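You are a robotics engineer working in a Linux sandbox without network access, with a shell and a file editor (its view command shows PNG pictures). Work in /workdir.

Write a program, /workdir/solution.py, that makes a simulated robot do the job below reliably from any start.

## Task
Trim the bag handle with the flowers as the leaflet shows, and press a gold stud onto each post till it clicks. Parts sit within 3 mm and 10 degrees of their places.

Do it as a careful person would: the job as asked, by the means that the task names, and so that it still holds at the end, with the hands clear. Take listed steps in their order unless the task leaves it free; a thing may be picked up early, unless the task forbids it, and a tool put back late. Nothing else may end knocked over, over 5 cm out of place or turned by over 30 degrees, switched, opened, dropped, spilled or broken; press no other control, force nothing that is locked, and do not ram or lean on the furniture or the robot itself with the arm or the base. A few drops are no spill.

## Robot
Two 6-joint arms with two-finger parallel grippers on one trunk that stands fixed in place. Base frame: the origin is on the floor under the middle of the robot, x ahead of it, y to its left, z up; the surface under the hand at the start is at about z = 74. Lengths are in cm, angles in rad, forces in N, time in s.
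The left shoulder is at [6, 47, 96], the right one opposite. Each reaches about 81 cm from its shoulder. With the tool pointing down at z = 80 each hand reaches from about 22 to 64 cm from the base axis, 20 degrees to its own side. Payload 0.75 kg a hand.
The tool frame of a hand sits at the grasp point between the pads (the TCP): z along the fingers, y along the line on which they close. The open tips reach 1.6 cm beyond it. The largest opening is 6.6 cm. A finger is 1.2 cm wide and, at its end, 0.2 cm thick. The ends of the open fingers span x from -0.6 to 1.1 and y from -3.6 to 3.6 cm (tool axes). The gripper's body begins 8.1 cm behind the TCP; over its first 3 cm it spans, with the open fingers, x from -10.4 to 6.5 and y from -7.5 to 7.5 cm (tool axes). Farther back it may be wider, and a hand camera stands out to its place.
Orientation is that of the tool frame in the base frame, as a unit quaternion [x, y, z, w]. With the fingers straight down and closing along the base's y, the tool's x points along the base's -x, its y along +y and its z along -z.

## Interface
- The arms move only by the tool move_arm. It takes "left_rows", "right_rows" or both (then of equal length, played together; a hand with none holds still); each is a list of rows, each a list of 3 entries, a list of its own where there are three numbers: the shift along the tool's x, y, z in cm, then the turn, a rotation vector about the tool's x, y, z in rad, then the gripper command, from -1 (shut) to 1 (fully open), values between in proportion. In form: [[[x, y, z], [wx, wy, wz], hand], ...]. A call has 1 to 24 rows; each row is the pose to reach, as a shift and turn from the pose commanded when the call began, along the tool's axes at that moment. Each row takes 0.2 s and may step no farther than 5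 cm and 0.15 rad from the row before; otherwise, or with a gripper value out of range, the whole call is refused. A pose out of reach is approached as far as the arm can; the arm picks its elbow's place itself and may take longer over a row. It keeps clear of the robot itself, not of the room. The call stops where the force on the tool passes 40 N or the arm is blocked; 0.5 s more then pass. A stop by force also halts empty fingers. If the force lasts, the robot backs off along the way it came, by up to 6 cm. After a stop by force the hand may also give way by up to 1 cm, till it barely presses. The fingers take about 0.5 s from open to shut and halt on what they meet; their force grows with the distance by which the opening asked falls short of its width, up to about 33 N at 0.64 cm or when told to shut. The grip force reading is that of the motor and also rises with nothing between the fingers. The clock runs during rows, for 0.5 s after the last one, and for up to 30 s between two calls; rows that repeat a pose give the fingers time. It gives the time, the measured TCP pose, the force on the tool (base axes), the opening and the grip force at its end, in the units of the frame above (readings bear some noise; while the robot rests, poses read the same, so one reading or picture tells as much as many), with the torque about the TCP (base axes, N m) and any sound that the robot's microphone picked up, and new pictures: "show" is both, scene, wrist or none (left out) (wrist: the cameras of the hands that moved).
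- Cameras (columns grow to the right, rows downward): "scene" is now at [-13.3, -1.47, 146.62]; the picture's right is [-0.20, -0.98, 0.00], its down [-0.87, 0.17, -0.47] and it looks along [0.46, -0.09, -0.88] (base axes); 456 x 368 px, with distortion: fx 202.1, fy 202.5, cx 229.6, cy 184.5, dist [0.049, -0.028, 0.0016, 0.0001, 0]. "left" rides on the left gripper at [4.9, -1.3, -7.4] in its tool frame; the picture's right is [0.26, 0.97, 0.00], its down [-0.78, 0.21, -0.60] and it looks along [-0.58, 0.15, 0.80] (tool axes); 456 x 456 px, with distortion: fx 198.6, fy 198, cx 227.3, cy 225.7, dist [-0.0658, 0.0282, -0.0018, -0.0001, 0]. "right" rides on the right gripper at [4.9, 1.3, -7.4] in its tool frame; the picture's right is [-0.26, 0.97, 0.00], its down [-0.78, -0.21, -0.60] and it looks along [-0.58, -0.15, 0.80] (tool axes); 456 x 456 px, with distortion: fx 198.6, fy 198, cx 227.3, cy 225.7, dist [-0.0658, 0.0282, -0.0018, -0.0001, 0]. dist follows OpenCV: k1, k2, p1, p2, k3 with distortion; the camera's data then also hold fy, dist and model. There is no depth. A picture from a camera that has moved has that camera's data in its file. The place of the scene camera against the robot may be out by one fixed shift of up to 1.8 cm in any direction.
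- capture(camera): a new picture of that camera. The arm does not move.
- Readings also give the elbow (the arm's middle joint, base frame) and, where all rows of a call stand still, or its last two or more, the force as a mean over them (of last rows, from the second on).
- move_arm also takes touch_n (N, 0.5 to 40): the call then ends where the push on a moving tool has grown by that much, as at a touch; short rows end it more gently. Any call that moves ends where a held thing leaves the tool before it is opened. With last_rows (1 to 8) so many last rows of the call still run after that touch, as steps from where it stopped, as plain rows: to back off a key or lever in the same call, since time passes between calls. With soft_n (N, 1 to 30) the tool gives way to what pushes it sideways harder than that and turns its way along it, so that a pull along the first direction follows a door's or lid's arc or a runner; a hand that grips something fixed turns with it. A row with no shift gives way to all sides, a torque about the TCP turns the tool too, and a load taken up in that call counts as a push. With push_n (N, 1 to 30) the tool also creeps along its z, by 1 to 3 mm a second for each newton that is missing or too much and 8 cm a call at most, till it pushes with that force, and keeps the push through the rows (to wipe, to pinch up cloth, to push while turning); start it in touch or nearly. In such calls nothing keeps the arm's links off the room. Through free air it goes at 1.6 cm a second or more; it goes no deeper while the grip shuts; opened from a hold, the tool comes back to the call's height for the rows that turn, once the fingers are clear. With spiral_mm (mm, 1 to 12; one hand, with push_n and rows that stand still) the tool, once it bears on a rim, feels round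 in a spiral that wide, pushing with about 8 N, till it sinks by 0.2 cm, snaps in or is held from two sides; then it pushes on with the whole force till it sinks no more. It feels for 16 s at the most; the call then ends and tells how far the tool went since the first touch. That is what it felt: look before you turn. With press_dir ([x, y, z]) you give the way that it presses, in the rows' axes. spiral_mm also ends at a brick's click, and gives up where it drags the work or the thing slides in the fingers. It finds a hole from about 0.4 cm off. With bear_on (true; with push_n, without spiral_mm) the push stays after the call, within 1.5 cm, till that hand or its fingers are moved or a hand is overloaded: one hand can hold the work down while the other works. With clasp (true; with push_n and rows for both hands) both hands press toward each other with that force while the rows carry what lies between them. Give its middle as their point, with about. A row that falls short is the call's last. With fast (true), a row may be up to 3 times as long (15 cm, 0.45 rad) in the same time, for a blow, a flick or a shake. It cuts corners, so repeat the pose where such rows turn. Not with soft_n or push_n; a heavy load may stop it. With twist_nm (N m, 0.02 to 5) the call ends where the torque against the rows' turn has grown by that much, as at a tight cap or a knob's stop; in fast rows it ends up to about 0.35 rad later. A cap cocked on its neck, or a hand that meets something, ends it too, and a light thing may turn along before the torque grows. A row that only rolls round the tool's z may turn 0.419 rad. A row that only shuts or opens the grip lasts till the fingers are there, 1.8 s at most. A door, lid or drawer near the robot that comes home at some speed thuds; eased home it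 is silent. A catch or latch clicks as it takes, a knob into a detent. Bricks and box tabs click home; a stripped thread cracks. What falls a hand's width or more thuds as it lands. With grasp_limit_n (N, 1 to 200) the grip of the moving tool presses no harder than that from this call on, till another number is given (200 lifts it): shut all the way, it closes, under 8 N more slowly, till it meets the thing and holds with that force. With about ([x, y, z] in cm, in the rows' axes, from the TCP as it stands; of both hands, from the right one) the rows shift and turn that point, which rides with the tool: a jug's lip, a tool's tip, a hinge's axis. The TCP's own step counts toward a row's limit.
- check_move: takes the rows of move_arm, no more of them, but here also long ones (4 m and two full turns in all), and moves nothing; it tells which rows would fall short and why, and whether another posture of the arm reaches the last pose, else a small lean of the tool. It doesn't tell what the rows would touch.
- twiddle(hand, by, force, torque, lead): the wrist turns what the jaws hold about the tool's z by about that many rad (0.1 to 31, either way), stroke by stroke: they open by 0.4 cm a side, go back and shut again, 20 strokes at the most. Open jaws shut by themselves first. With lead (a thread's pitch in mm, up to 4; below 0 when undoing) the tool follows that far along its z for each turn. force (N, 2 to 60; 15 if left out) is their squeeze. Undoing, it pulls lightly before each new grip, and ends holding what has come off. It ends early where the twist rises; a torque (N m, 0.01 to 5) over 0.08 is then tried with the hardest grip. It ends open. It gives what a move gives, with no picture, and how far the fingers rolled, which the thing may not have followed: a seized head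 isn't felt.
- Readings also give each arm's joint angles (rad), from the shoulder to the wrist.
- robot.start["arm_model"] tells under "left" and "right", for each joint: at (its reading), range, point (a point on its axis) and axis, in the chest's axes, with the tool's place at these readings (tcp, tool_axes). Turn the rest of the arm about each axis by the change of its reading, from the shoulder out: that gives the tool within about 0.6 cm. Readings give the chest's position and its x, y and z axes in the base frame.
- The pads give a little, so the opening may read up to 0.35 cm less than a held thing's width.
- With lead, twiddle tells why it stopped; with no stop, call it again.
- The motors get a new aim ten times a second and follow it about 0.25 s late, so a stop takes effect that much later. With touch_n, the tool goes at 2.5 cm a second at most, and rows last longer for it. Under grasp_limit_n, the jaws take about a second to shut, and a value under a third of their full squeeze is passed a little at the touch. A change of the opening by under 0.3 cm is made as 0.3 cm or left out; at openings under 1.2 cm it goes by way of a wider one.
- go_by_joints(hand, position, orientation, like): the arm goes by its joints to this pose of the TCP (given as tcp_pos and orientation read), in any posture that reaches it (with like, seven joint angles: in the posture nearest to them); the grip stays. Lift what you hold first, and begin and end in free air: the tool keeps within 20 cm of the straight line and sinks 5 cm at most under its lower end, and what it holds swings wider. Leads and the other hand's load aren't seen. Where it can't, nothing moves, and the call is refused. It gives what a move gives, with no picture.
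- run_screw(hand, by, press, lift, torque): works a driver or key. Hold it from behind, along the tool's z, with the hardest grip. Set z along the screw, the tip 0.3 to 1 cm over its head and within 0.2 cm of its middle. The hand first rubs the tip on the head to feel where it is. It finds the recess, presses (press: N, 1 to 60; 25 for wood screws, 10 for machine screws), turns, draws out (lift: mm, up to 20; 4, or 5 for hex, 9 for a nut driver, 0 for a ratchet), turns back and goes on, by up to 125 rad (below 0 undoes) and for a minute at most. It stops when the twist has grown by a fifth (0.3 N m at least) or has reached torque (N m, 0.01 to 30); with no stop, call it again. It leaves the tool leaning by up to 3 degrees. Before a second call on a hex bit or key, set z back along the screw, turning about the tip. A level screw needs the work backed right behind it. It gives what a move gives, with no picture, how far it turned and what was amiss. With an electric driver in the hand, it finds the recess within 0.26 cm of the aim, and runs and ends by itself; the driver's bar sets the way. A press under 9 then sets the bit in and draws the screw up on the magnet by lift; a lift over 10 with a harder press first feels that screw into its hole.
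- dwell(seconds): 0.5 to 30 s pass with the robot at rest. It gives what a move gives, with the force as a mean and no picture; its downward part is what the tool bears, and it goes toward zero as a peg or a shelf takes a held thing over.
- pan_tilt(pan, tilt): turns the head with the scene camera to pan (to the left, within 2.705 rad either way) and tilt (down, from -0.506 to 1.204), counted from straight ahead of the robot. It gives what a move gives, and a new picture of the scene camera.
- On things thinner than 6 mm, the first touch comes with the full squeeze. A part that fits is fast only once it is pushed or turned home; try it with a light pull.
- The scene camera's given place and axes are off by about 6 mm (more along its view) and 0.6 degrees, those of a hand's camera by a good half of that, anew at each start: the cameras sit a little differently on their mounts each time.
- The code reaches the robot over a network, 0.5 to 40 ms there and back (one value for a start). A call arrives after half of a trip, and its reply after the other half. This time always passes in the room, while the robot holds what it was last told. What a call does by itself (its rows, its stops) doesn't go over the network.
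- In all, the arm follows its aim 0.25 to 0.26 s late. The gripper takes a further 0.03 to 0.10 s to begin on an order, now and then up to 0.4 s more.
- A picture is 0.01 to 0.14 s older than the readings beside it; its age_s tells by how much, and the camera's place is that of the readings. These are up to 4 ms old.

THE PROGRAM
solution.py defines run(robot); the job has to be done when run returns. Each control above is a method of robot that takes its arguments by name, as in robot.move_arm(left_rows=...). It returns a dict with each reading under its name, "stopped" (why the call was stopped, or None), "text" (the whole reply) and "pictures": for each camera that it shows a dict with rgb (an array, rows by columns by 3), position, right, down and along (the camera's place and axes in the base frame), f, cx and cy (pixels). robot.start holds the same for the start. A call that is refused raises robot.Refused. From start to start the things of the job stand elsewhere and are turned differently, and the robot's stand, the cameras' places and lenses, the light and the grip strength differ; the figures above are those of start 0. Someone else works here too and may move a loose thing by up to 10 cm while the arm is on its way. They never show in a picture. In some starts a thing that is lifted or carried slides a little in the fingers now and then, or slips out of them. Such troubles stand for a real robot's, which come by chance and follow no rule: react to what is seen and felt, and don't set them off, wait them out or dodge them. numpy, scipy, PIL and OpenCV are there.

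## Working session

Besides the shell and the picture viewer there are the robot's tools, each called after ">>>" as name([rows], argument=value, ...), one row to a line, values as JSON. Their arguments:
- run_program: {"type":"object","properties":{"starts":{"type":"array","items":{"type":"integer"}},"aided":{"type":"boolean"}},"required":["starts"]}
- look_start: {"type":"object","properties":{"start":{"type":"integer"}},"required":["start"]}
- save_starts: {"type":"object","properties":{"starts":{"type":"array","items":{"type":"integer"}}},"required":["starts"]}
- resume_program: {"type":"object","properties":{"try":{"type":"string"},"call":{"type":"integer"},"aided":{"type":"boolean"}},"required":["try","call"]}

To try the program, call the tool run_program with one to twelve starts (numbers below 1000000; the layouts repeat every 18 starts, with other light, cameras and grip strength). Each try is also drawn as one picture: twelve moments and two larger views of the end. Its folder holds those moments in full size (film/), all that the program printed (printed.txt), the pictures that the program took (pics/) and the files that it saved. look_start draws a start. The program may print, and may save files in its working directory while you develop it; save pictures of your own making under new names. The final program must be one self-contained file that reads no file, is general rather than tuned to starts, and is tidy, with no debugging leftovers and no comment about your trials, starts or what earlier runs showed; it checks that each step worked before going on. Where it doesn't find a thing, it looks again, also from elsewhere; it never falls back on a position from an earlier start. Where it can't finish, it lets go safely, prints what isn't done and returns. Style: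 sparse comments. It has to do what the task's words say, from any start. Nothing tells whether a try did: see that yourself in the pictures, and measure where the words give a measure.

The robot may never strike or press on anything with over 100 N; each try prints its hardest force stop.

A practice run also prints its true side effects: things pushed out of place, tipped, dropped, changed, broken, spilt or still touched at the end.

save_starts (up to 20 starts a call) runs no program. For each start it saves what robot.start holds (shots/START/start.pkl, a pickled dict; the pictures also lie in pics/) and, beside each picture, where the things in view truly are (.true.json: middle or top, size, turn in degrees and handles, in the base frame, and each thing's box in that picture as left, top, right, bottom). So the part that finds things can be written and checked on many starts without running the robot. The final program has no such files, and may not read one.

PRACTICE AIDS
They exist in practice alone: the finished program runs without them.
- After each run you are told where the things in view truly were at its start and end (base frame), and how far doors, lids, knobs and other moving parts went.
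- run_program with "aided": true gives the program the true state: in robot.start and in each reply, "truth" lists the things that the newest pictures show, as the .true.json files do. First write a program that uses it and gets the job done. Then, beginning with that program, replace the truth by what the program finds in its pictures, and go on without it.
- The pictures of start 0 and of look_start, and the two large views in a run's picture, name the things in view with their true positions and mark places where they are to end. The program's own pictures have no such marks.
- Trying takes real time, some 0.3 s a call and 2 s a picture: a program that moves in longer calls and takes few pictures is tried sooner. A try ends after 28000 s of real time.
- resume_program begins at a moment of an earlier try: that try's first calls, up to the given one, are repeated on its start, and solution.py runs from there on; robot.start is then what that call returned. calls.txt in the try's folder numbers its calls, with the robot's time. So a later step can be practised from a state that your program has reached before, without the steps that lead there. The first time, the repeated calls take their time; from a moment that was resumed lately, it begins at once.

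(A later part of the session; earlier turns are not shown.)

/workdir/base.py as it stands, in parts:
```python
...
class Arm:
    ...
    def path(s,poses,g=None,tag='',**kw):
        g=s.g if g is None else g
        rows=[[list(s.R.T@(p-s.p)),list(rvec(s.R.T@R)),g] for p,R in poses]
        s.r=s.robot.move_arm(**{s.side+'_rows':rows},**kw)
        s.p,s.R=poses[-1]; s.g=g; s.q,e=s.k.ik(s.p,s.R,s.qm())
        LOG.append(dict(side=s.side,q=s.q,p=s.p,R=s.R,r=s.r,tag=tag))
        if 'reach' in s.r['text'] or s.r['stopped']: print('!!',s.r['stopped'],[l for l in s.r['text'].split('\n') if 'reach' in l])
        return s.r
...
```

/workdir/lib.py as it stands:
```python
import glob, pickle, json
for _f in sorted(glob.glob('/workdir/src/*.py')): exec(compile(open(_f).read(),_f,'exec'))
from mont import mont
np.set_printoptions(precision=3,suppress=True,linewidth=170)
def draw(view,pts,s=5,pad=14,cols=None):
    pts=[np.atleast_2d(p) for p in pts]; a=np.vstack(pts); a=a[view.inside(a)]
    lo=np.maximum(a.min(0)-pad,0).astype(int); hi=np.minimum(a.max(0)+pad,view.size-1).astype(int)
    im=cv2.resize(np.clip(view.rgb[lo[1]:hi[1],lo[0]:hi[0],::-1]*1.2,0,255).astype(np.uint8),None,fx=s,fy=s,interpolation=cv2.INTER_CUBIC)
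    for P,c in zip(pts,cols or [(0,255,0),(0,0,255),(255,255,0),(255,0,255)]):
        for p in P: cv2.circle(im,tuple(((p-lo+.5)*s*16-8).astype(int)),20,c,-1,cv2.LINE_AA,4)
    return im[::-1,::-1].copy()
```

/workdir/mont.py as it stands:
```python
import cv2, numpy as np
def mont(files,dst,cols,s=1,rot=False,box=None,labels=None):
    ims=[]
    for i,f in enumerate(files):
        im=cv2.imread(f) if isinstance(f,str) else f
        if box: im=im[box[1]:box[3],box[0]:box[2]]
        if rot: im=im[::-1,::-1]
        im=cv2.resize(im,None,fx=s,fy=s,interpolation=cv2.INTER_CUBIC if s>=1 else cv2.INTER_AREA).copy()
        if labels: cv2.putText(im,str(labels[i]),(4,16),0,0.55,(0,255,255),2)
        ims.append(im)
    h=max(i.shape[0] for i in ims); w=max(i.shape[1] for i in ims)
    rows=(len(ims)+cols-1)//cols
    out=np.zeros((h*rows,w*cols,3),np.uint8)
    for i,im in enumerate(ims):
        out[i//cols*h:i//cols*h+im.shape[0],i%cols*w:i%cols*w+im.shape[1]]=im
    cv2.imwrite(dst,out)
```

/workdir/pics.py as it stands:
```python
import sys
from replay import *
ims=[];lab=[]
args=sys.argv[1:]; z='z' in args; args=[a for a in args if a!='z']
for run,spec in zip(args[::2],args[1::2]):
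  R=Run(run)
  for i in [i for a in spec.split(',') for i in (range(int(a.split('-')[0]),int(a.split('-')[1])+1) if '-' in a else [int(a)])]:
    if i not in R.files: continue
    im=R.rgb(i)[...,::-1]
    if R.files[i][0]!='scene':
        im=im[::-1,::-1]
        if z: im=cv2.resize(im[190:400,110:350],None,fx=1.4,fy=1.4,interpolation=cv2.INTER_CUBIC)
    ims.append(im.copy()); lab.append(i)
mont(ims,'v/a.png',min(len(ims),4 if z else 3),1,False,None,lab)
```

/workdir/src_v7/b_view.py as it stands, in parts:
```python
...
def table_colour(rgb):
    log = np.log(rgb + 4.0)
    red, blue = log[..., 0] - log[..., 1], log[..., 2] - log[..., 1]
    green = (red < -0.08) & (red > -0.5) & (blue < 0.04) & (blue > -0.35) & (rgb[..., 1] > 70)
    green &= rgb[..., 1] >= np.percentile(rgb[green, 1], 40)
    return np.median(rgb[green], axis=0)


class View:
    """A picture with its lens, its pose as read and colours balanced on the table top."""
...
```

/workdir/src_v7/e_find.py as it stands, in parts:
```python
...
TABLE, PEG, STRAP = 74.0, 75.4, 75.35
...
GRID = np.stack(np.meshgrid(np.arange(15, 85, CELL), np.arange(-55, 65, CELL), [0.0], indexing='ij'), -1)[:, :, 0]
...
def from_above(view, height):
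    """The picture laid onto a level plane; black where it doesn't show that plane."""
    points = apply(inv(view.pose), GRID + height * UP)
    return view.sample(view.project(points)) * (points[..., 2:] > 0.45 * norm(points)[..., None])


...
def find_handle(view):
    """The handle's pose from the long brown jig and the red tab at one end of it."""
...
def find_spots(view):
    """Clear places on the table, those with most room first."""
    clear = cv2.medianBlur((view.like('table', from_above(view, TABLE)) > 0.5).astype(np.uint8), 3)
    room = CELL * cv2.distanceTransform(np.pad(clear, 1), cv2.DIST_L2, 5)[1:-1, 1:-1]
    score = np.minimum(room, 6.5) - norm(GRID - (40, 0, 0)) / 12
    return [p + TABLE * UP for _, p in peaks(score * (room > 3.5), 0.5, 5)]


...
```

>>> run_program(starts=[109,111,119], aided=true)

```text
start 109: the program ran to its end; ended at 1304 s after 544 calls; force stops 1, the hardest at 44 N; side effects: none; picture: runs/034_start109/film.png
truly, at the start (base frame, cm): large flower middle [35.5, 22.6, 75.8], turned -33.0 degrees; large flower middle [27.1, 25.7, 75.8], turned -84.0 degrees; large flower middle [36.4, 14.6, 75.8], turned -16.0 degrees; large flower middle [28.9, 9.8, 75.8], turned -50.0 degrees; large flower middle [28.0, 17.7, 75.8], turned -67.0 degrees; small flower middle [34.4, -28.9, 75.8], turned -76.0 degrees; small flower middle [40.8, -32.6, 75.8], turned -25.0 degrees; small flower middle [34.7, -22.4, 75.8], turned -93.0 degrees; small flower middle [41.2, -26.0, 75.8], turned -42.0 degrees; small flower middle [34.0, -35.5, 75.8], turned -59.0 degrees; press stud middle [32.6, -8.9, 74.7], turned -154.0 degrees; press stud middle [37.8, -11.6, 74.7], turned 28.0 degrees; press stud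 middle [24.4, -14.7, 74.7], turned 167.0 degrees; press stud middle [23.5, 2.2, 74.7], turned -49.0 degrees; press stud middle [27.5, -2.3, 74.7], turned 72.0 degrees; small peg board middle [37.6, -29.1, 75.0], turned -93.0 degrees
truly, at the end (base frame, cm): large flower middle [49.6, 8.3, 75.8], turned -28.0 degrees; large flower middle [49.5, 2.7, 75.8], turned -150.0 degrees; large flower middle [49.5, -3.0, 75.8], turned -30.0 degrees; large flower middle [49.6, -8.6, 75.8], turned -89.0 degrees; large flower middle [49.5, -14.1, 75.8], turned 150.0 degrees; small flower middle [49.7, 8.2, 76.1], turned -16.0 degrees; small flower middle [49.6, 2.7, 76.1], turned -21.0 degrees; small flower middle [49.6, -3.0, 76.1], turned -18.0 degrees; small flower middle [49.6, -8.6, 76.1], turned -16.0 degrees; press stud middle [49.5, -8.5, 76.8], turned -56.0 degrees; press stud middle [49.5, 8.3, 76.8], turned 101.0 degrees; press stud middle [49.5, -2.9, 76.8], turned -54.0 degrees; press stud middle [49.5, 2.7, 76.8], turned 133.0 degrees; small peg board middle [37.2, -29.5, 75.0], turned -94.0 degrees; letter c stamp middle [37.4, -53.7, 76.0], turned -90.0 degrees; letter e stamp middle [43.6, -53.7, 76.0], turned -90.0 degrees
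59 snag the large white flower is not in the fingers 
63 found LARGE T(36.1 15.3 75.4 y-7 t0)
276 snag a gold stud is lost from sight 
286 found STUD T(37.8 -11.6 74.0 y28 t0)
331 snag a gold stud has moved 
340 found STUD T(24.6 -9.1 74.0 y-175 t0)
389 no click 4 34
429 found STUD T(23.5 2.2 74.0 y-49 t0)
476 no click 2 34
483 no click 2 37
490 no click 2 40
498 no click 2 44
505 no click 2 44
513 no click 2 44
522 no click 2 44
528 snag the right arm was stopped ): the force on the tool passed it
Done: ten flowers sit in their places and five studs have clicked.
END 2 0 0 1 0 | 2 -3 0 2 0 | 0.8 0.8 0.8 0.8 0.8
seated 15 calls 544 cpu 151

start 111: the program ran to its end; ended at 1135 s after 492 calls; force stops 0; side effects: none; picture: runs/034_start111/film.png
truly, at the start (base frame, cm): large flower middle [48.7, 36.3, 75.8], turned -37.0 degrees; large flower middle [40.6, 40.1, 75.8], turned -88.0 degrees; large flower middle [48.9, 28.3, 75.8], turned -20.0 degrees; large flower middle [41.1, 24.1, 75.8], turned -54.0 degrees; large flower middle [40.8, 32.1, 75.8], turned -71.0 degrees; small flower middle [43.3, -8.8, 75.8], turned -88.0 degrees; small flower middle [48.9, -13.6, 75.8], turned -37.0 degrees; small flower middle [44.9, -2.4, 75.8], turned -105.0 degrees; small flower middle [50.5, -7.2, 75.8], turned -54.0 degrees; small flower middle [41.6, -15.2, 75.8], turned -71.0 degrees; press stud middle [35.7, 51.8, 74.7], turned 16.0 degrees; press stud middle [34.9, 20.8, 74.7], turned 18.0 degrees; press stud middle [36.0, -24.3, 74.7], turned -42.0 degrees; press stud middle [33.7, 32.8, 74.7], turned -49.0 degrees; small peg board middle [46.5, -9.5, 75.0], turned -105.0 degrees; large peg board middle [44.8, 32.2, 75.0],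 turned -88.0 degrees
truly, at the end (base frame, cm): large flower middle [59.6, 23.2, 75.8], turned -90.0 degrees; large flower middle [59.6, 17.6, 75.8], turned -151.0 degrees; large flower middle [59.6, 12.0, 75.8], turned -91.0 degrees; large flower middle [59.6, 6.4, 75.8], turned -30.0 degrees; large flower middle [59.5, 0.8, 75.8], turned -153.0 degrees; small flower middle [59.7, 23.2, 76.1], turned -21.0 degrees; small flower middle [59.7, 17.5, 76.1], turned -18.0 degrees; press stud middle [59.6, 23.2, 76.8], turned -8.0 degrees; large peg board middle [44.8, 32.4, 75.0], turned -88.0 degrees; letter c stamp middle [47.4, -38.7, 76.0], turned -90.0 degrees; letter a stamp middle [47.4, -43.9, 76.0], turned -90.0 degrees; letter m stamp middle [47.4, -49.1, 76.0], turned -90.0 degrees; letter e stamp middle [53.6, -38.7, 76.0], turned -90.0 degrees; type board middle [50.5, -46.5, 74.3], turned -90.0 degrees; heart stamp middle [53.6, -43.9, 76.0], turned -90.0 degrees; letter l stamp middle [53.6, -49.1, 76.0], turned -90.0 degrees
56 snag the left arm was stopped : the held thing left the tool; th
59 not on post 2 large
64 found LARGE T(53.3 11.6 74.0 y-41 t0)
70 snag something is in the way 
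75 found LARGE T(53.3 11.6 74.0 y-41 t0)
144 snag the left arm was stopped : the held thing left the tool; th
148 not on post 4 large
156 found LARGE T(56.8 -1.1 74.6 y-145 t13)
161 snag a pose is out of reach 
170 found LARGE T(56.8 -1.1 74.6 y-145 t13)
180 snag the large yellow flower is not in the fingers 
189 found LARGE T(56.8 -0.8 74.4 y-141 t14)
244 snag the small yellow flower has moved 
247 found SMALL T(49.0 -13.6 75.4 y-37 t0)
295 snag the small pink flower has moved 
298 found SMALL T(50.6 -7.1 75.4 y-54 t0)
477 no click 4 34
Done: ten flowers sit in their places and five studs have clicked.
END 0 -1 -1 0 -3 | -3 0 -1 -1 -6 | 0.8 0.8 0.8 0.8 0.8
seated 15 calls 492 cpu 134

start 119: the program ran to its end; ended at 810 s after 372 calls; force stops 0; side effects: wj large purple on the floor; picture: runs/034_start119/film.png
truly, at the start (base frame, cm): large flower middle [51.5, 34.2, 75.8], turned -44.0 degrees; large flower middle [43.8, 38.9, 75.8], turned -95.0 degrees; large flower middle [50.8, 26.2, 75.8], turned -27.0 degrees; large flower middle [42.5, 22.9, 75.8], turned -61.0 degrees; large flower middle [43.2, 30.9, 75.8], turned -78.0 degrees; small flower middle [41.8, -8.2, 75.8], turned -46.0 degrees; small flower middle [49.2, -8.0, 75.8], turned 5.0 degrees; small flower middle [38.8, -2.3, 75.8], turned -63.0 degrees; small flower middle [46.2, -2.2, 75.8], turned -12.0 degrees; small flower middle [44.9, -14.0, 75.8], turned -29.0 degrees; press stud middle [37.4, -21.6, 74.7], turned -51.0 degrees; press stud middle [41.2, 9.5, 74.7], turned 94.0 degrees; press stud middle [36.5, 11.5, 74.7], turned 151.0 degrees; press stud middle [50.5, 9.9, 74.7], turned 139.0 degrees; large peg board middle [47.2, 30.6, 75.0], turned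 -95.0 degrees; small peg board middle [44.7, -6.6, 75.0], turned -63.0 degrees
truly, at the end (base frame, cm): large flower middle [59.5, 23.2, 75.8], turned -90.0 degrees; large flower middle [59.5, 17.6, 75.8], turned -150.0 degrees; large flower middle [59.4, 12.0, 75.8], turned -30.0 degrees; large flower middle [36.2, 10.2, 0.4], turned 62.0 degrees; large flower middle [43.1, 30.9, 75.8], turned -77.0 degrees; small flower middle [41.8, -8.2, 75.8], turned -46.0 degrees; small flower middle [49.2, -8.0, 75.8], turned 5.0 degrees; small flower middle [38.8, -2.3, 75.8], turned -63.0 degrees; small flower middle [46.2, -2.2, 75.8], turned -12.0 degrees; small flower middle [44.9, -14.0, 75.8], turned -29.0 degrees; press stud middle [55.2, 46.5, 74.7], turned -147.0 degrees; press stud middle [37.4, -21.6, 74.7], turned -51.0 degrees; letter c stamp middle [47.4, -38.7, 76.0], turned -90.0 degrees; letter a stamp middle [47.4, -43.9, 76.0], turned -90.0 degrees; letter m stamp middle [47.4, -49.1, 76.0], turned -90.0 degrees; large peg board middle [47.1, 30.6, 75.0], turned -94.0 degrees
176 found LARGE T(34.3 18.1 74.0 y-132 t0)
285 found LARGE T(34.3 18.0 74.0 y-131 t0)
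345 snag the left arm was stopped ): the held thing left the tool; t
Stopped: the large purple flower was not found. Not done: the large purple flower, the large yellow flower, the small white flower, the small yellow flower, the small red flower, the small pink flower, the small blue flower, 5 studs.
END 0 0 0 ? ? | ? ? ? ? ? | ? ? ? ? ?
seated 3 calls 372 cpu 38
```

```bash
cd /workdir && grep -v "hndl\|  part\|fallen" runs/034_start119/trace.txt | awk '$1>=75 && $1<=175' | sed 's/  */ /g' | cut -c1-110 | head -70
```

```text
79 opening 4.52
79 LAY_DOWN
80 clear False [31.2 -8. 74. ]
81 clear False [ 28.4 -12.2 74. ]
82 clear False [29.2 -3.2 74. ]
83 clear False [29.4 1.8 74. ]
84 clear False [33. 5.8 74. ]
85 clear True [34.4 18.4 74. ]
89 TAKE the large purple flower 3
89 choose left tilt 0.20 strain 0.59 relay [31.2 -8. 74. ]
90 choose left tilt 0.20 strain 0.53 relay [31.2 -8. 74. ]
96 opening 4.52
96 LAY_DOWN
97 clear False [31.2 -8. 74. ]
98 clear False [ 28.4 -12.2 74. ]
99 clear False [29.2 -3.2 74. ]
100 clear False [29.4 1.8 74. ]
101 clear False [33. 5.8 74. ]
102 clear True [34.4 18.4 74. ]
106 TAKE the large purple flower 3
106 choose left tilt 0.20 strain 0.54 relay [31.2 -8. 74. ]
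107 choose left tilt 0.20 strain 0.52 relay [31.2 -8. 74. ]
113 opening 4.52
113 LAY_DOWN
114 clear False [31.2 -8. 74. ]
115 clear False [ 28.4 -12.2 74. ]
116 clear False [29.2 -3.2 74. ]
117 clear False [29.4 1.8 74. ]
118 clear False [33. 5.8 74. ]
119 clear True [34.4 18.4 74. ]
123 TAKE the large purple flower 3
123 choose left tilt 0.20 strain 0.54 relay [31.2 -8. 74. ]
124 choose left tilt 0.20 strain 0.52 relay [31.2 -8. 74. ]
130 opening 4.55
130 LAY_DOWN
131 clear False [31.2 -8. 74. ]
132 clear False [ 28.4 -12.2 74. ]
133 clear False [29.2 -3.2 74. ]
134 clear False [29.4 1.8 74. ]
135 clear False [33. 5.8 74. ]
136 clear True [34.4 18.4 74. ]
140 TAKE the large purple flower 3
140 choose left tilt 0.20 strain 0.54 relay [31.2 -8. 74. ]
141 choose left tilt 0.20 strain 0.52 relay [31.2 -8. 74. ]
147 opening 4.54
147 LAY_DOWN
148 clear False [31.2 -8. 74. ]
149 clear False [29.2 -3.2 74. ]
150 clear False [29.4 1.8 74. ]
151 clear False [33. 5.8 74. ]
152 clear True [34.4 18.4 74. ]
156 TAKE the large purple flower 3
156 choose left tilt 0.20 strain 0.58 relay [31.2 -8. 74. ]
157 choose left tilt 0.20 strain 0.56 relay [31.2 -8. 74. ]
163 opening 4.5
163 LAY_DOWN
164 clear False [31.2 -8. 74. ]
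165 clear False [29.2 -3.2 74. ]
166 clear False [29.4 1.8 74. ]
167 clear False [33. 5.8 74. ]
168 clear True [34.4 18.4 74. ]
172 TAKE the large purple flower 3
172 SEARCH the large purple flower
```

```bash
cd /workdir && python3 pics.py 034_start119 80,81,82,83,84,85 && python3 - <<'E'
import cv2
im=cv2.imread('/workdir/v/a.png'); cv2.imwrite('/workdir/v/a.png',cv2.resize(im,None,fx=.75,fy=.75,interpolation=cv2.INTER_AREA))
E
```

```text
(no output)
```

View /workdir/v/a.png

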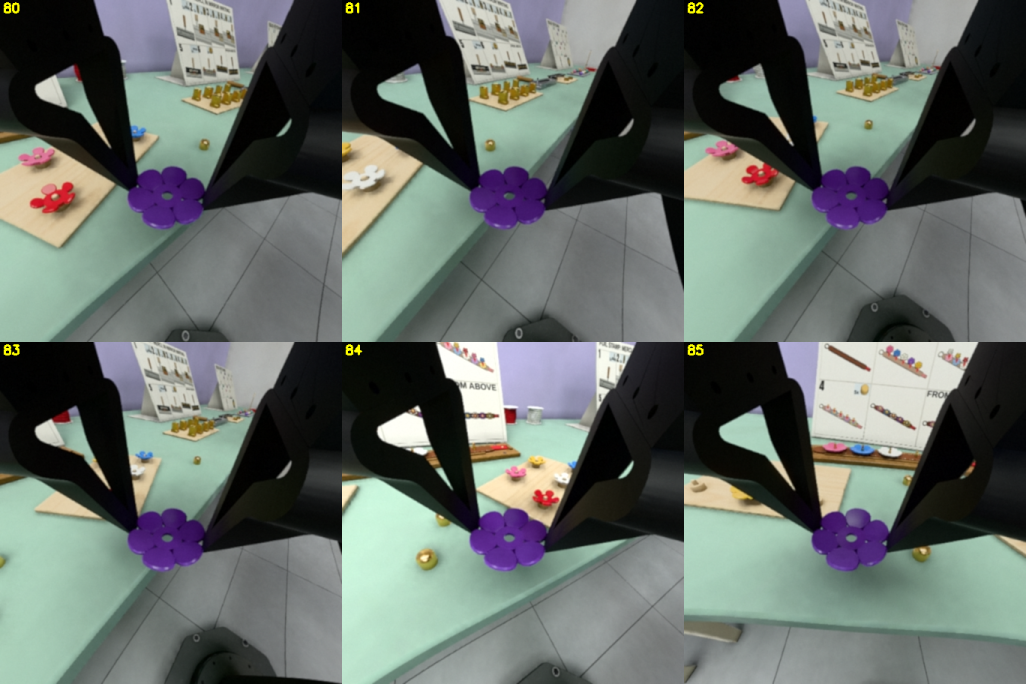

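```bash
cd /workdir && cat > raw.py <<'E'
from lib import *
from PIL import Image
def load(path,table=None):
    p=json.load(open(path[:-4]+'.json')); p['rgb']=np.array(Image.open(path).convert('RGB'))
    return View(p,table_colour(p['rgb'].astype(float)) if table is None else table)
def scenes(run): return [f for f in sorted(glob.glob(f'runs/{run}/pics/*_scene.png')) if '000_' not in f]
E
cat > t_spots.py <<'E'
from raw import *
import sys
ims=[];lab=[]
for d in sorted(glob.glob('runs/02[5-8]_*')+glob.glob('runs/033_*')):
    run=d[5:]; v=load(scenes(run)[0]); h=find_handle(v); sp=np.array(find_spots(v))
    like=v.like('table',from_above(v,TABLE)); 
    col=(like[:,(GRID[0,:,1]>-25)&(GRID[0,:,1]<25)]>0.5).mean(1)
    first=GRID[np.argmax(col>0.6),0,0]
    print(run[9:],'h%.0f e%.0f s%.0f n%d'%(h[0,3],first-h[0,3],sp[:,0].min()-h[0,3],len(sp)),end=' | ')
    if run in('033_start119','033_start111'):
        ims+=[np.clip(from_above(v,TABLE)[::-1,::-1,::-1],0,255).astype(np.uint8),cv2.cvtColor((255*like[::-1,::-1]).astype(np.uint8),cv2.COLOR_GRAY2BGR)]; lab+=[run,run]
mont(ims,'v/a.png',2,1,False,None,lab)
E
python3 t_spots.py
```

```text
1 h48 e-28 s-22 n16 | 10 h58 e-30 s-25 n16 | 3 h58 e-31 s-27 n16 | 7 h49 e-27 s-21 n16 | 8 h48 e-27 s-21 n16 | 9 h62 e-37 s-31 n16 | 18 h54 e-31 s-26 n16 | 22 h60 e-36 s-31 n16 | 29 h57 e-31 s-29 n16 | 30 h54 e-33 s-27 n16 | 31 h46 e-27 s-20 n16 | 32 h59 e-33 s-31 n16 | 33 h54 e-31 s-26 n16 | 34 h47 e-27 s-21 n16 | 35 h48 e-27 s-22 n16 | 29 h57 e-31 s-30 n16 | 30 h54 e-33 s-27 n16 | 32 h59 e-33 s-27 n16 | 33 h54 e-31 s-26 n16 | 34 h47 e-27 s-21 n16 | 8 h47 e-27 s-21 n16 | 37 h49 e-28 s-22 n16 | 38 h58 e-30 s-26 n16 | 39 h58 e-36 s-30 n16 | 41 h47 e-27 s-22 n16 | 42 h48 e-28 s-23 n16 | 43 h48 e-27 s-21 n16 | 45 h58 e-36 s-28 n16 | 46 h58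 e-34 s-25 n16 | 49 h46 e-27 s-20 n16 | 50 h58 e-36 s-31 n16 | 53 h49 e-28 s-23 n16 | 58 h57 e-30 s-25 n16 | 108 h54 e-31 s-26 n16 | 109 h47 e-27 s-22 n16 | 110 h58 e-36 s-30 n16 | 111 h59 e-36 s-27 n16 | 112 h60 e-36 s-26 n16 | 113 h49 e-27 s-22 n16 | 114 h48 e-27 s-22 n16 | 115 h50 e-28 s-22 n16 | 116 h50 e-28 s-21 n16 | 117 h60 e-38 s-32 n16 | 118 h58 e-37 s-29 n16 | 119 h59 e-37 s-30 n16 | 
```

View /workdir/v/a.png

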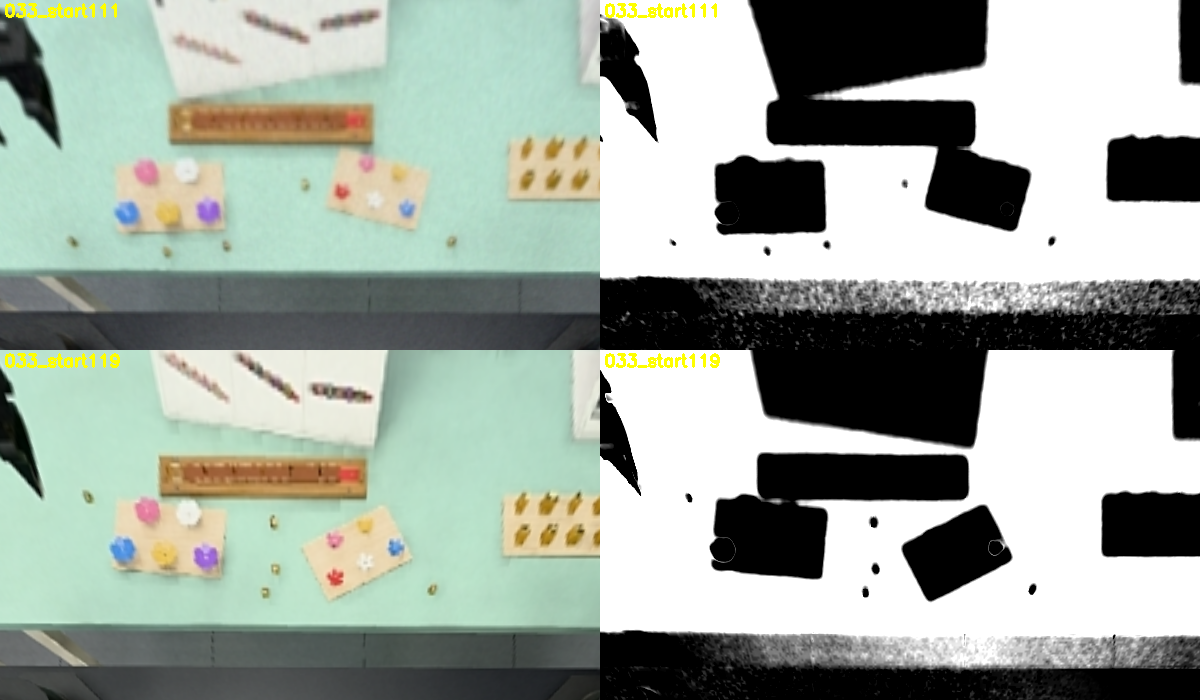

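```bash
cd /workdir && cat > rp.py <<'E'
import sys,glob,cv2,json
from mont import mont
run=sys.argv[1]; fs=sorted(glob.glob(f'runs/{run}/pics/*.png'),key=lambda f:int(f.split('/')[-1].split('_')[0]))
if len(sys.argv)==2:
    print([f.split('/')[-1][:-4] for f in fs if 'scene' in f],fs[-1]); sys.exit()
want=[i for a in sys.argv[2].split(',') for i in (range(int(a.split('-')[0]),int(a.split('-')[1])+1) if '-' in a else [int(a)])]
sc=float(sys.argv[3]) if len(sys.argv)>3 else .7
ims=[];lab=[]
for f in fs:
    n=int(f.split('/')[-1].split('_')[0])
    if n in want:
        im=cv2.imread(f); im=im if 'scene' in f else im[::-1,::-1]
        p=json.load(open(f[:-4]+'.json'))['position']
        ims.append(cv2.resize(im,None,fx=sc,fy=sc,interpolation=cv2.INTER_AREA)); lab.append('%d %s %.0f,%.0f,%.0f'%(n,f.split('_')[-1][0],*p))
mont(ims,'v/a.png',min(len(ims),int(1400/(456*sc))),1,False,None,lab)
E
python3 rp.py 033_start111; python3 rp.py 033_start109
```

```text
['000_scene', '006_scene', '416_scene'] runs/033_start111/pics/437_left.png
['000_scene', '006_scene', '469_scene'] runs/033_start109/pics/497_left.png
```

```bash
cd /workdir && python3 rp.py 033_start111 386,390,394,396-415 .5
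```

```text
(no output)
```

View /workdir/v/a.png

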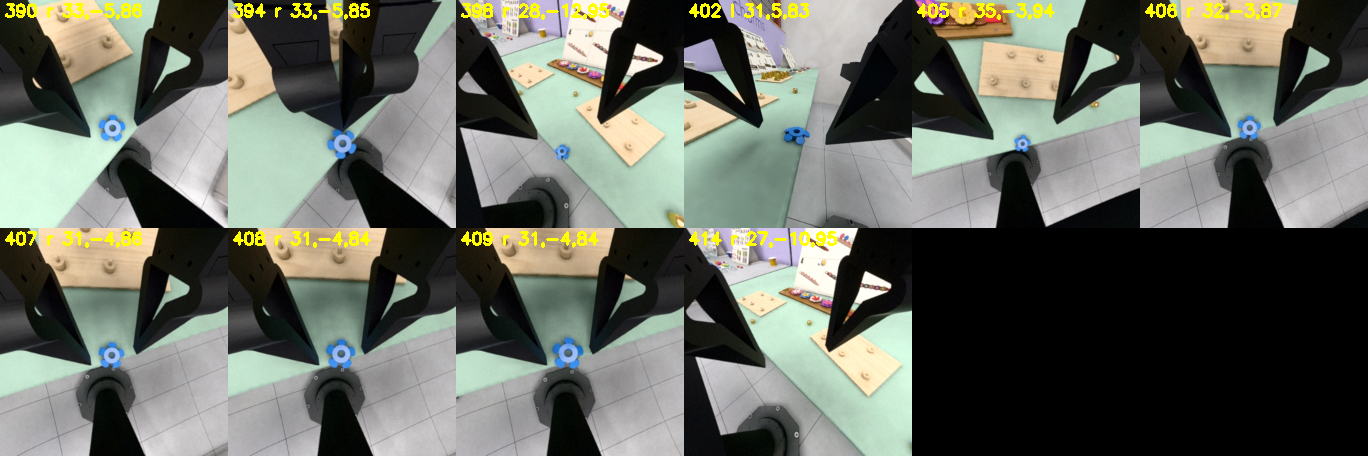

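```bash
cd /workdir && python3 rp.py 033_start111 335-395 .42
```

```text
(no output)
```

View /workdir/v/a.png

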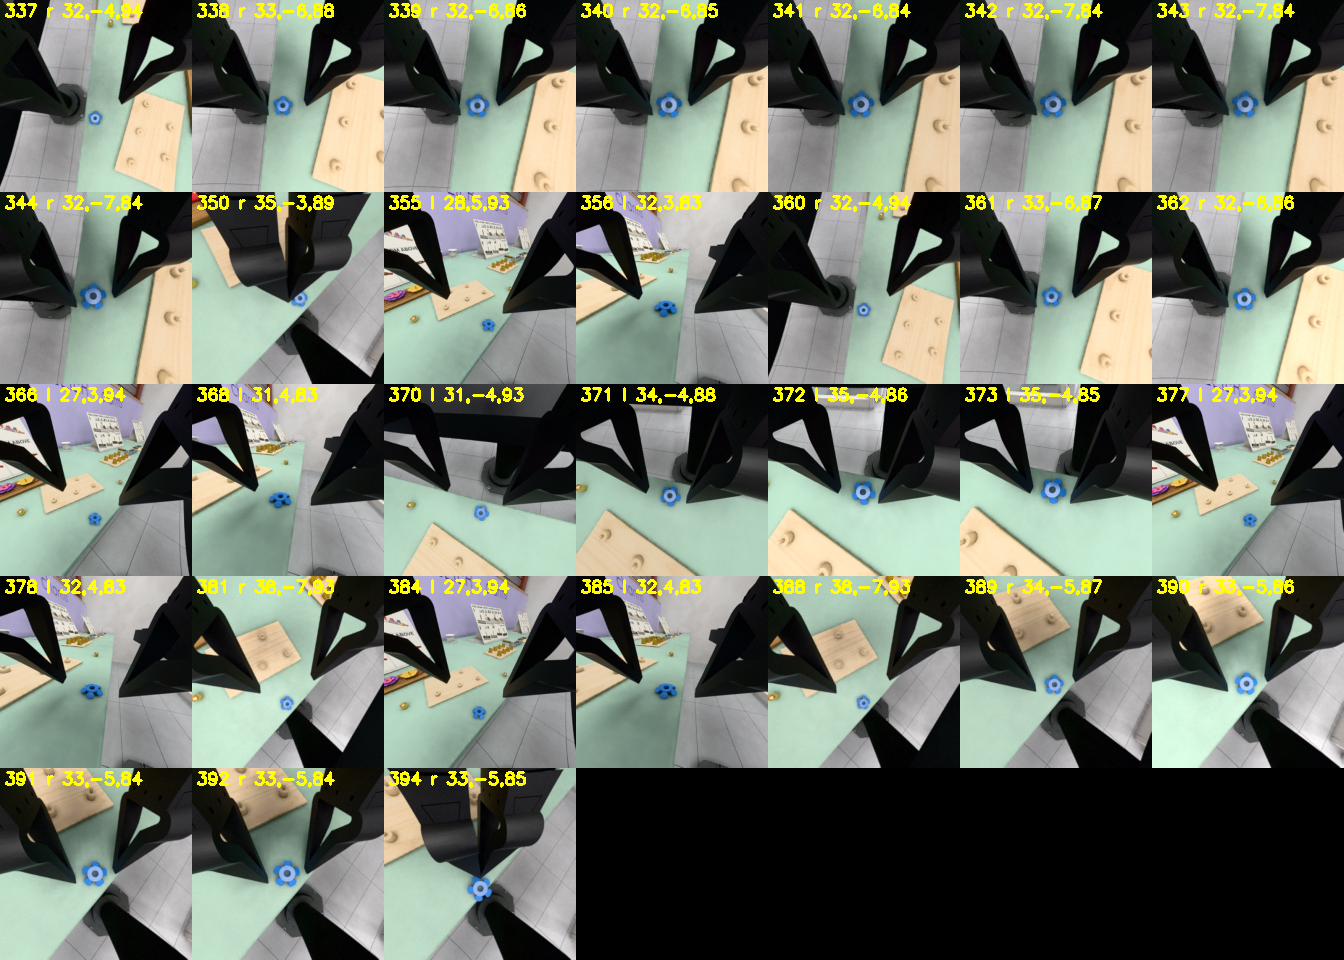

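```bash
cd /workdir && python3 rp.py 033_start111 292-336 .42
```

```text
(no output)
```

View /workdir/v/a.png

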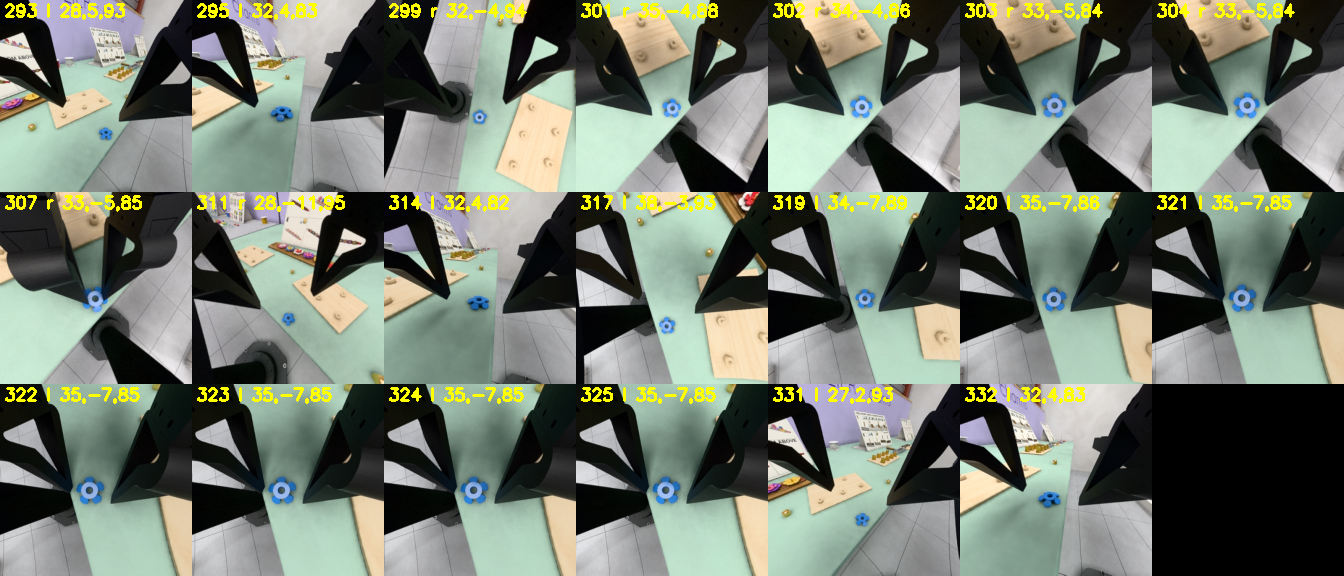

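```bash
cd /workdir && ls && wc -l src/*.py && cat mk.sh && cat src/a_geom.py src/b_view.py
```

```text
__pycache__
base.py
block.pkl
cal1.py
cal2.py
cal3.py
cal4.py
cam.py
col.py
colset.pkl
dev
ed.py
fing.pkl
fing.py
fing2.py
fing3.py
kin.py
lay.pkl
lib.py
mk.sh
mont.py
onA.pkl
onset.pkl
pics
pics.py
plot.py
raw.py
replay.py
rp.py
runs
shots
solution.py
src
src_old
src_v2
src_v3
src_v4
src_v5
src_v6
src_v7
start0
studerr.pkl
studset.pkl
sub.py
t1.py
t2.py
t_bias.py
t_block.py
t_colrep.py
t_colset.py
t_crop.py
t_det.py
t_det2.py
t_dome.py
t_fall.py
t_far.py
t_fing.py
t_fing2.py
t_fp.py
t_fr.py
t_fr2.py
t_hand.py
t_held.py
t_hue.py
t_inhand.py
t_lay.py
t_lay2.py
t_lead.py
t_miss.py
t_move.py
t_on.py
t_on2.py
t_onset.py
t_open.py
t_ov.py
t_plan.py
t_press.py
t_rect.py
t_sat.py
t_slip.py
t_spots.py
t_st1.py
t_st2.py
t_stat.py
t_studerr.py
t_studset.py
t_sum.py
t_surv.py
t_survf.py
t_swing.py
t_swing2.py
t_swing3.py
t_thr.py
t_trunk.py
t_yaw.py
tr.sh
up.py
v
   72 src/a_geom.py
  135 src/b_view.py
  216 src/c_model.py
  180 src/d_arm.py
  186 src/e_find.py
  135 src/f_plan.py
  614 src/g_job.py
 1538 total
#!/bin/bash
cd /workdir; cat src/*.py "$@" > solution.py; python3 -m py_compile solution.py
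"""Trims the flower bag handle: five large flowers, five small flowers, five studs."""
import cv2
import numpy as np
from scipy.optimize import linear_sum_assignment
from scipy.spatial.transform import Rotation

UP = np.array([0.0, 0.0, 1.0])


# ---------------------------------------------------------------- geometry

def rot(vector):
    return Rotation.from_rotvec(vector).as_matrix()


def rotvec(matrix):
    return Rotation.from_matrix(matrix).as_rotvec()


def frame(position=(0, 0, 0), axes=None):
    pose = np.eye(4)
    pose[:3, 3] = position
    if axes is not None:
        pose[:3, :3] = Rotation.from_matrix(axes).as_matrix()
    return pose


def level(position, yaw):
    return frame(position, rot(yaw * UP))


def turns_of(count):
    return np.array([level((0, 0, 0), 2 * np.pi * k / count) for k in range(count)])


def raised(pose, height):
    return frame(height * UP) @ pose


def inv(pose):
    back = np.eye(4)
    back[:3, :3] = pose[:3, :3].T
    back[:3, 3] = -pose[:3, :3].T @ pose[:3, 3]
    return back


def apply(pose, points):
    return np.asarray(points, float) @ pose[:3, :3].T + pose[:3, 3]


def twist(six):
    return frame(six[:3], rot(six[3:]))


def untwist(pose):
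    return np.r_[pose[:3, 3], rotvec(pose[:3, :3])]


def yaw_of(pose):
    return np.arctan2(pose[1, 0] - pose[0, 1], pose[0, 0] + pose[1, 1])


def wrap(angle, period=2 * np.pi):
    return (angle + period / 2) % period - period / 2


def norm(vector):
    return np.linalg.norm(vector, axis=-1)


def ramp(x, zero, one):
    return np.clip((x - zero) / (one - zero), 0, 1)


# ---------------------------------------------------------------- pictures

def table_colour(rgb):
    log = np.log(rgb + 4.0)
    red, blue = log[..., 0] - log[..., 1], log[..., 2] - log[..., 1]
    green = (red < -0.08) & (red > -0.5) & (blue < 0.04) & (blue > -0.35) & (rgb[..., 1] > 70)
    green &= rgb[..., 1] >= np.percentile(rgb[green, 1], 40)
    return np.median(rgb[green], axis=0)


class View:
    """A picture with its lens, its pose as read and colours balanced on the table top."""

    def __init__(self, picture, table):
        self.rgb = picture['rgb'].astype(np.float32)
        self.size = np.array(self.rgb.shape[1::-1])
        self.pose = frame(picture['position'], np.array([picture[k] for k in ('right', 'down', 'along')]).T)
        self.focal = np.array([picture['f'], picture.get('fy', picture['f'])], float)
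        self.middle = np.array([picture['cx'], picture['cy']], float)
        self.dist = np.array(picture.get('dist', np.zeros(5)), float)
        self.white = np.log(table + 4.0) + (0.18, 0.0, 0.07)

    def project(self, points):
        xy = np.clip(points[..., :2] / np.maximum(points[..., 2:], 0.2), -2.5, 2.5)
        x, y = xy[..., 0], xy[..., 1]
        k1, k2, p1, p2, k3 = self.dist
        r2 = x * x + y * y
        gain = 1 + np.minimum(r2, 3) * (k1 + np.minimum(r2, 3) * (k2 + np.minimum(r2, 3) * k3))
        bent = np.stack([x * gain + 2 * p1 * x * y + p2 * (r2 + 2 * x * x),
                         y * gain + 2 * p2 * x * y + p1 * (r2 + 2 * y * y)], -1)
        return bent * self.focal + self.middle

    def inside(self, pixels, margin=2):
        return np.all((pixels >= margin) & (pixels <= self.size - 1 - margin), axis=-1)

    def sample(self, pixels):
        grid = pixels.reshape(-1, pixels.shape[-2], 2).astype(np.float32)
        if not grid.size:
            return np.zeros(pixels.shape[:-1] + (3,), np.float32)
        return cv2.remap(self.rgb, grid, None, cv2.INTER_LINEAR).reshape(pixels.shape[:-1] + (3,))

    def tones(self, rgb):
        log = np.log(rgb + 4.0) - self.white
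        return log[..., 0] - log[..., 1], log[..., 2] - log[..., 1], log[..., 1], log.max(-1)

    def like(self, colour, rgb):
        """How much each colour sample looks like the named material, from 0 to 1."""
        red, blue, green, light = self.tones(rgb)
        lit = ramp(light, -1.5, -1.1)
        if colour == 'black':
            return ramp(light, -0.8, -1.2)
        if colour in ('pink', 'red'):
            rosy = (np.exp(blue) - 0.75) / np.exp(red) - 0.25
            if colour == 'pink':
                return lit * ramp(red, 0.15, 0.3) * ramp(rosy, -0.04, 0.03) * ramp(red - blue, 0.0, 0.1)
            return lit * ramp(red, 0.45, 0.8) * ramp(rosy, 0.0, -0.07) * ramp(blue + 0.3 * red, -0.1, 0.1)
        if colour == 'purple':
            return lit * ramp(red, 0.03, 0.15) * ramp(blue, 0.2, 0.35) * ramp(blue - red, 0.0, 0.1)
        if colour == 'blue':
            return lit * ramp(red, 0.0, -0.12) * ramp(blue, 0.1, 0.22)
        if colour == 'yellow':
            strong = np.maximum(ramp(green, -0.9, -0.6), ramp(red + 0.2 * blue, -0.05, -0.2))
            return lit * ramp(blue, -0.35, -0.6) * ramp(red + 0.33 * blue, 0.08, -0.03) * strong
        if colour == 'white':
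            return ramp(light, -1.1, -0.7) * ramp(abs(red), 0.13, 0.06) * ramp(abs(blue), 0.14, 0.07)
        if colour == 'table':
            return lit * ramp(red, -0.04, -0.12) * ramp(abs(blue + 0.08), 0.25, 0.15)
        if colour == 'wood':
            return lit * ramp(red, 0.0, 0.15) * ramp(blue, -0.2, -0.4)
        if colour == 'leather':
            return lit * ramp(red + 0.33 * blue, 0.18, 0.26) * ramp(blue + 0.2 * red, 0.0, -0.15)
        if colour == 'brass':
            return lit * ramp(red + 0.33 * blue, 0.28, 0.18) * ramp(blue, -0.3, -0.5)
        if colour == 'gold':
            return ramp(light, -1.8, -1.4) * ramp(red - 0.7 * blue, -0.05, 0.1) * ramp(red, 0.9, 0.7)
        raise ValueError(colour)

    def edges(self, pixels, normals, reach, inner, outer=None):
        """Looks along each normal for the step out of a material; gives its offset and a weight."""
        step, wing = 0.5, 5
        count = int(reach / step) + wing + 3
        offsets = step * np.arange(-count, count + 1)
        places = pixels[:, None] + offsets[:, None] * normals[:, None]
        rgb = self.sample(places)
        share = self.like(inner, rgb) - (self.like(outer, rgb) if outer else 0)
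        if inner == 'gold':
            tones = np.stack(self.tones(rgb)[:3], -1) * (1, 1, 0.3)
            share *= ramp(norm(tones - tones[:, -4:].mean(1, keepdims=True)), 0.1, 0.25)
        total = np.cumsum(share, axis=1)
        at = np.arange(wing + 3, len(offsets) - wing - 3)
        drop = (total[:, at - 1] - total[:, at - wing - 1] - total[:, at + wing] + total[:, at]) / wing
        drop /= 2 if outer else 1
        rows = np.arange(len(pixels))
        best = np.argmax(drop * (1 - 0.3 * (offsets[at] / reach) ** 2), axis=1)
        weight = ramp(drop[rows, best], 0.3, 0.7)
        best = at[best]
        near = best[:, None] + np.arange(-3, 4)
        slope = norm(rgb[rows[:, None], near + 1] - rgb[rows[:, None], near - 1])
        best = near[rows, np.argmax(slope * np.array([0.7, 0.85, 1, 1, 1, 0.85, 0.7]), axis=1)]
        strip = rgb[rows[:, None], best[:, None] + np.arange(-4, 5)]
        before, after = strip[:, :2].mean(1), strip[:, -2:].mean(1)
        contrast = norm(before - after)
        mix = np.einsum('nkc,nc->nk', strip - after[:, None], before - after) / (contrast[:, None] ** 2 + 1e-6)
        found = offsets[best] + step * (np.clip(mix[:, 1:-1], -0.2, 1.2).sum(1) - 3.5)
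        weight *= ramp(contrast, 6, 25) * self.inside(pixels + found[:, None] * normals, 4)
        if inner != 'black':
            weight *= 1 - ramp(self.tones(after)[3], -1.1, -1.5)
        return found, weight


def outline(view, pose, parts, directions=24):
    """Points and outward picture normals on the silhouette of a body made of convex parts."""
    angles = 2 * np.pi * np.arange(directions) / directions
    normals = np.stack([np.cos(angles), np.sin(angles)], 1)
    reach = view.project(apply(pose, parts)) @ normals.T
    points = np.take_along_axis(parts, reach.argmax(1)[..., None], 1).reshape(-1, 3)
    normals = np.tile(normals, (len(parts), 1))
    probe = (view.project(apply(pose, points)) + 1.5 * normals) @ normals[:directions].T
    free = ~np.all(probe[:, None] < reach.max(1)[None], axis=2).any(1)
    return points[free], normals[free]


def even_outline(view, pose, parts, count=48):
    """The same for one convex part, spaced evenly along its straight sides too."""
    pixels = view.project(apply(pose, parts[0]))
    order = cv2.convexHull(pixels.astype(np.float32), returnPoints=False)[:, 0]
    order = np.r_[order, order[0]]
    steps = np.diff(pixels[order], axis=0)
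    run = np.r_[0, np.cumsum(norm(steps) + 1e-9)]
    at = np.interp(np.linspace(0, run[-1], count, endpoint=False), run, np.arange(len(run)))
    points = np.stack([np.interp(at, np.arange(len(run)), axis) for axis in parts[0, order].T], 1)
    steps = steps[at.astype(int)]
    return points, steps[:, ::-1] * (1, -1) / (norm(steps)[:, None] + 1e-9)
```

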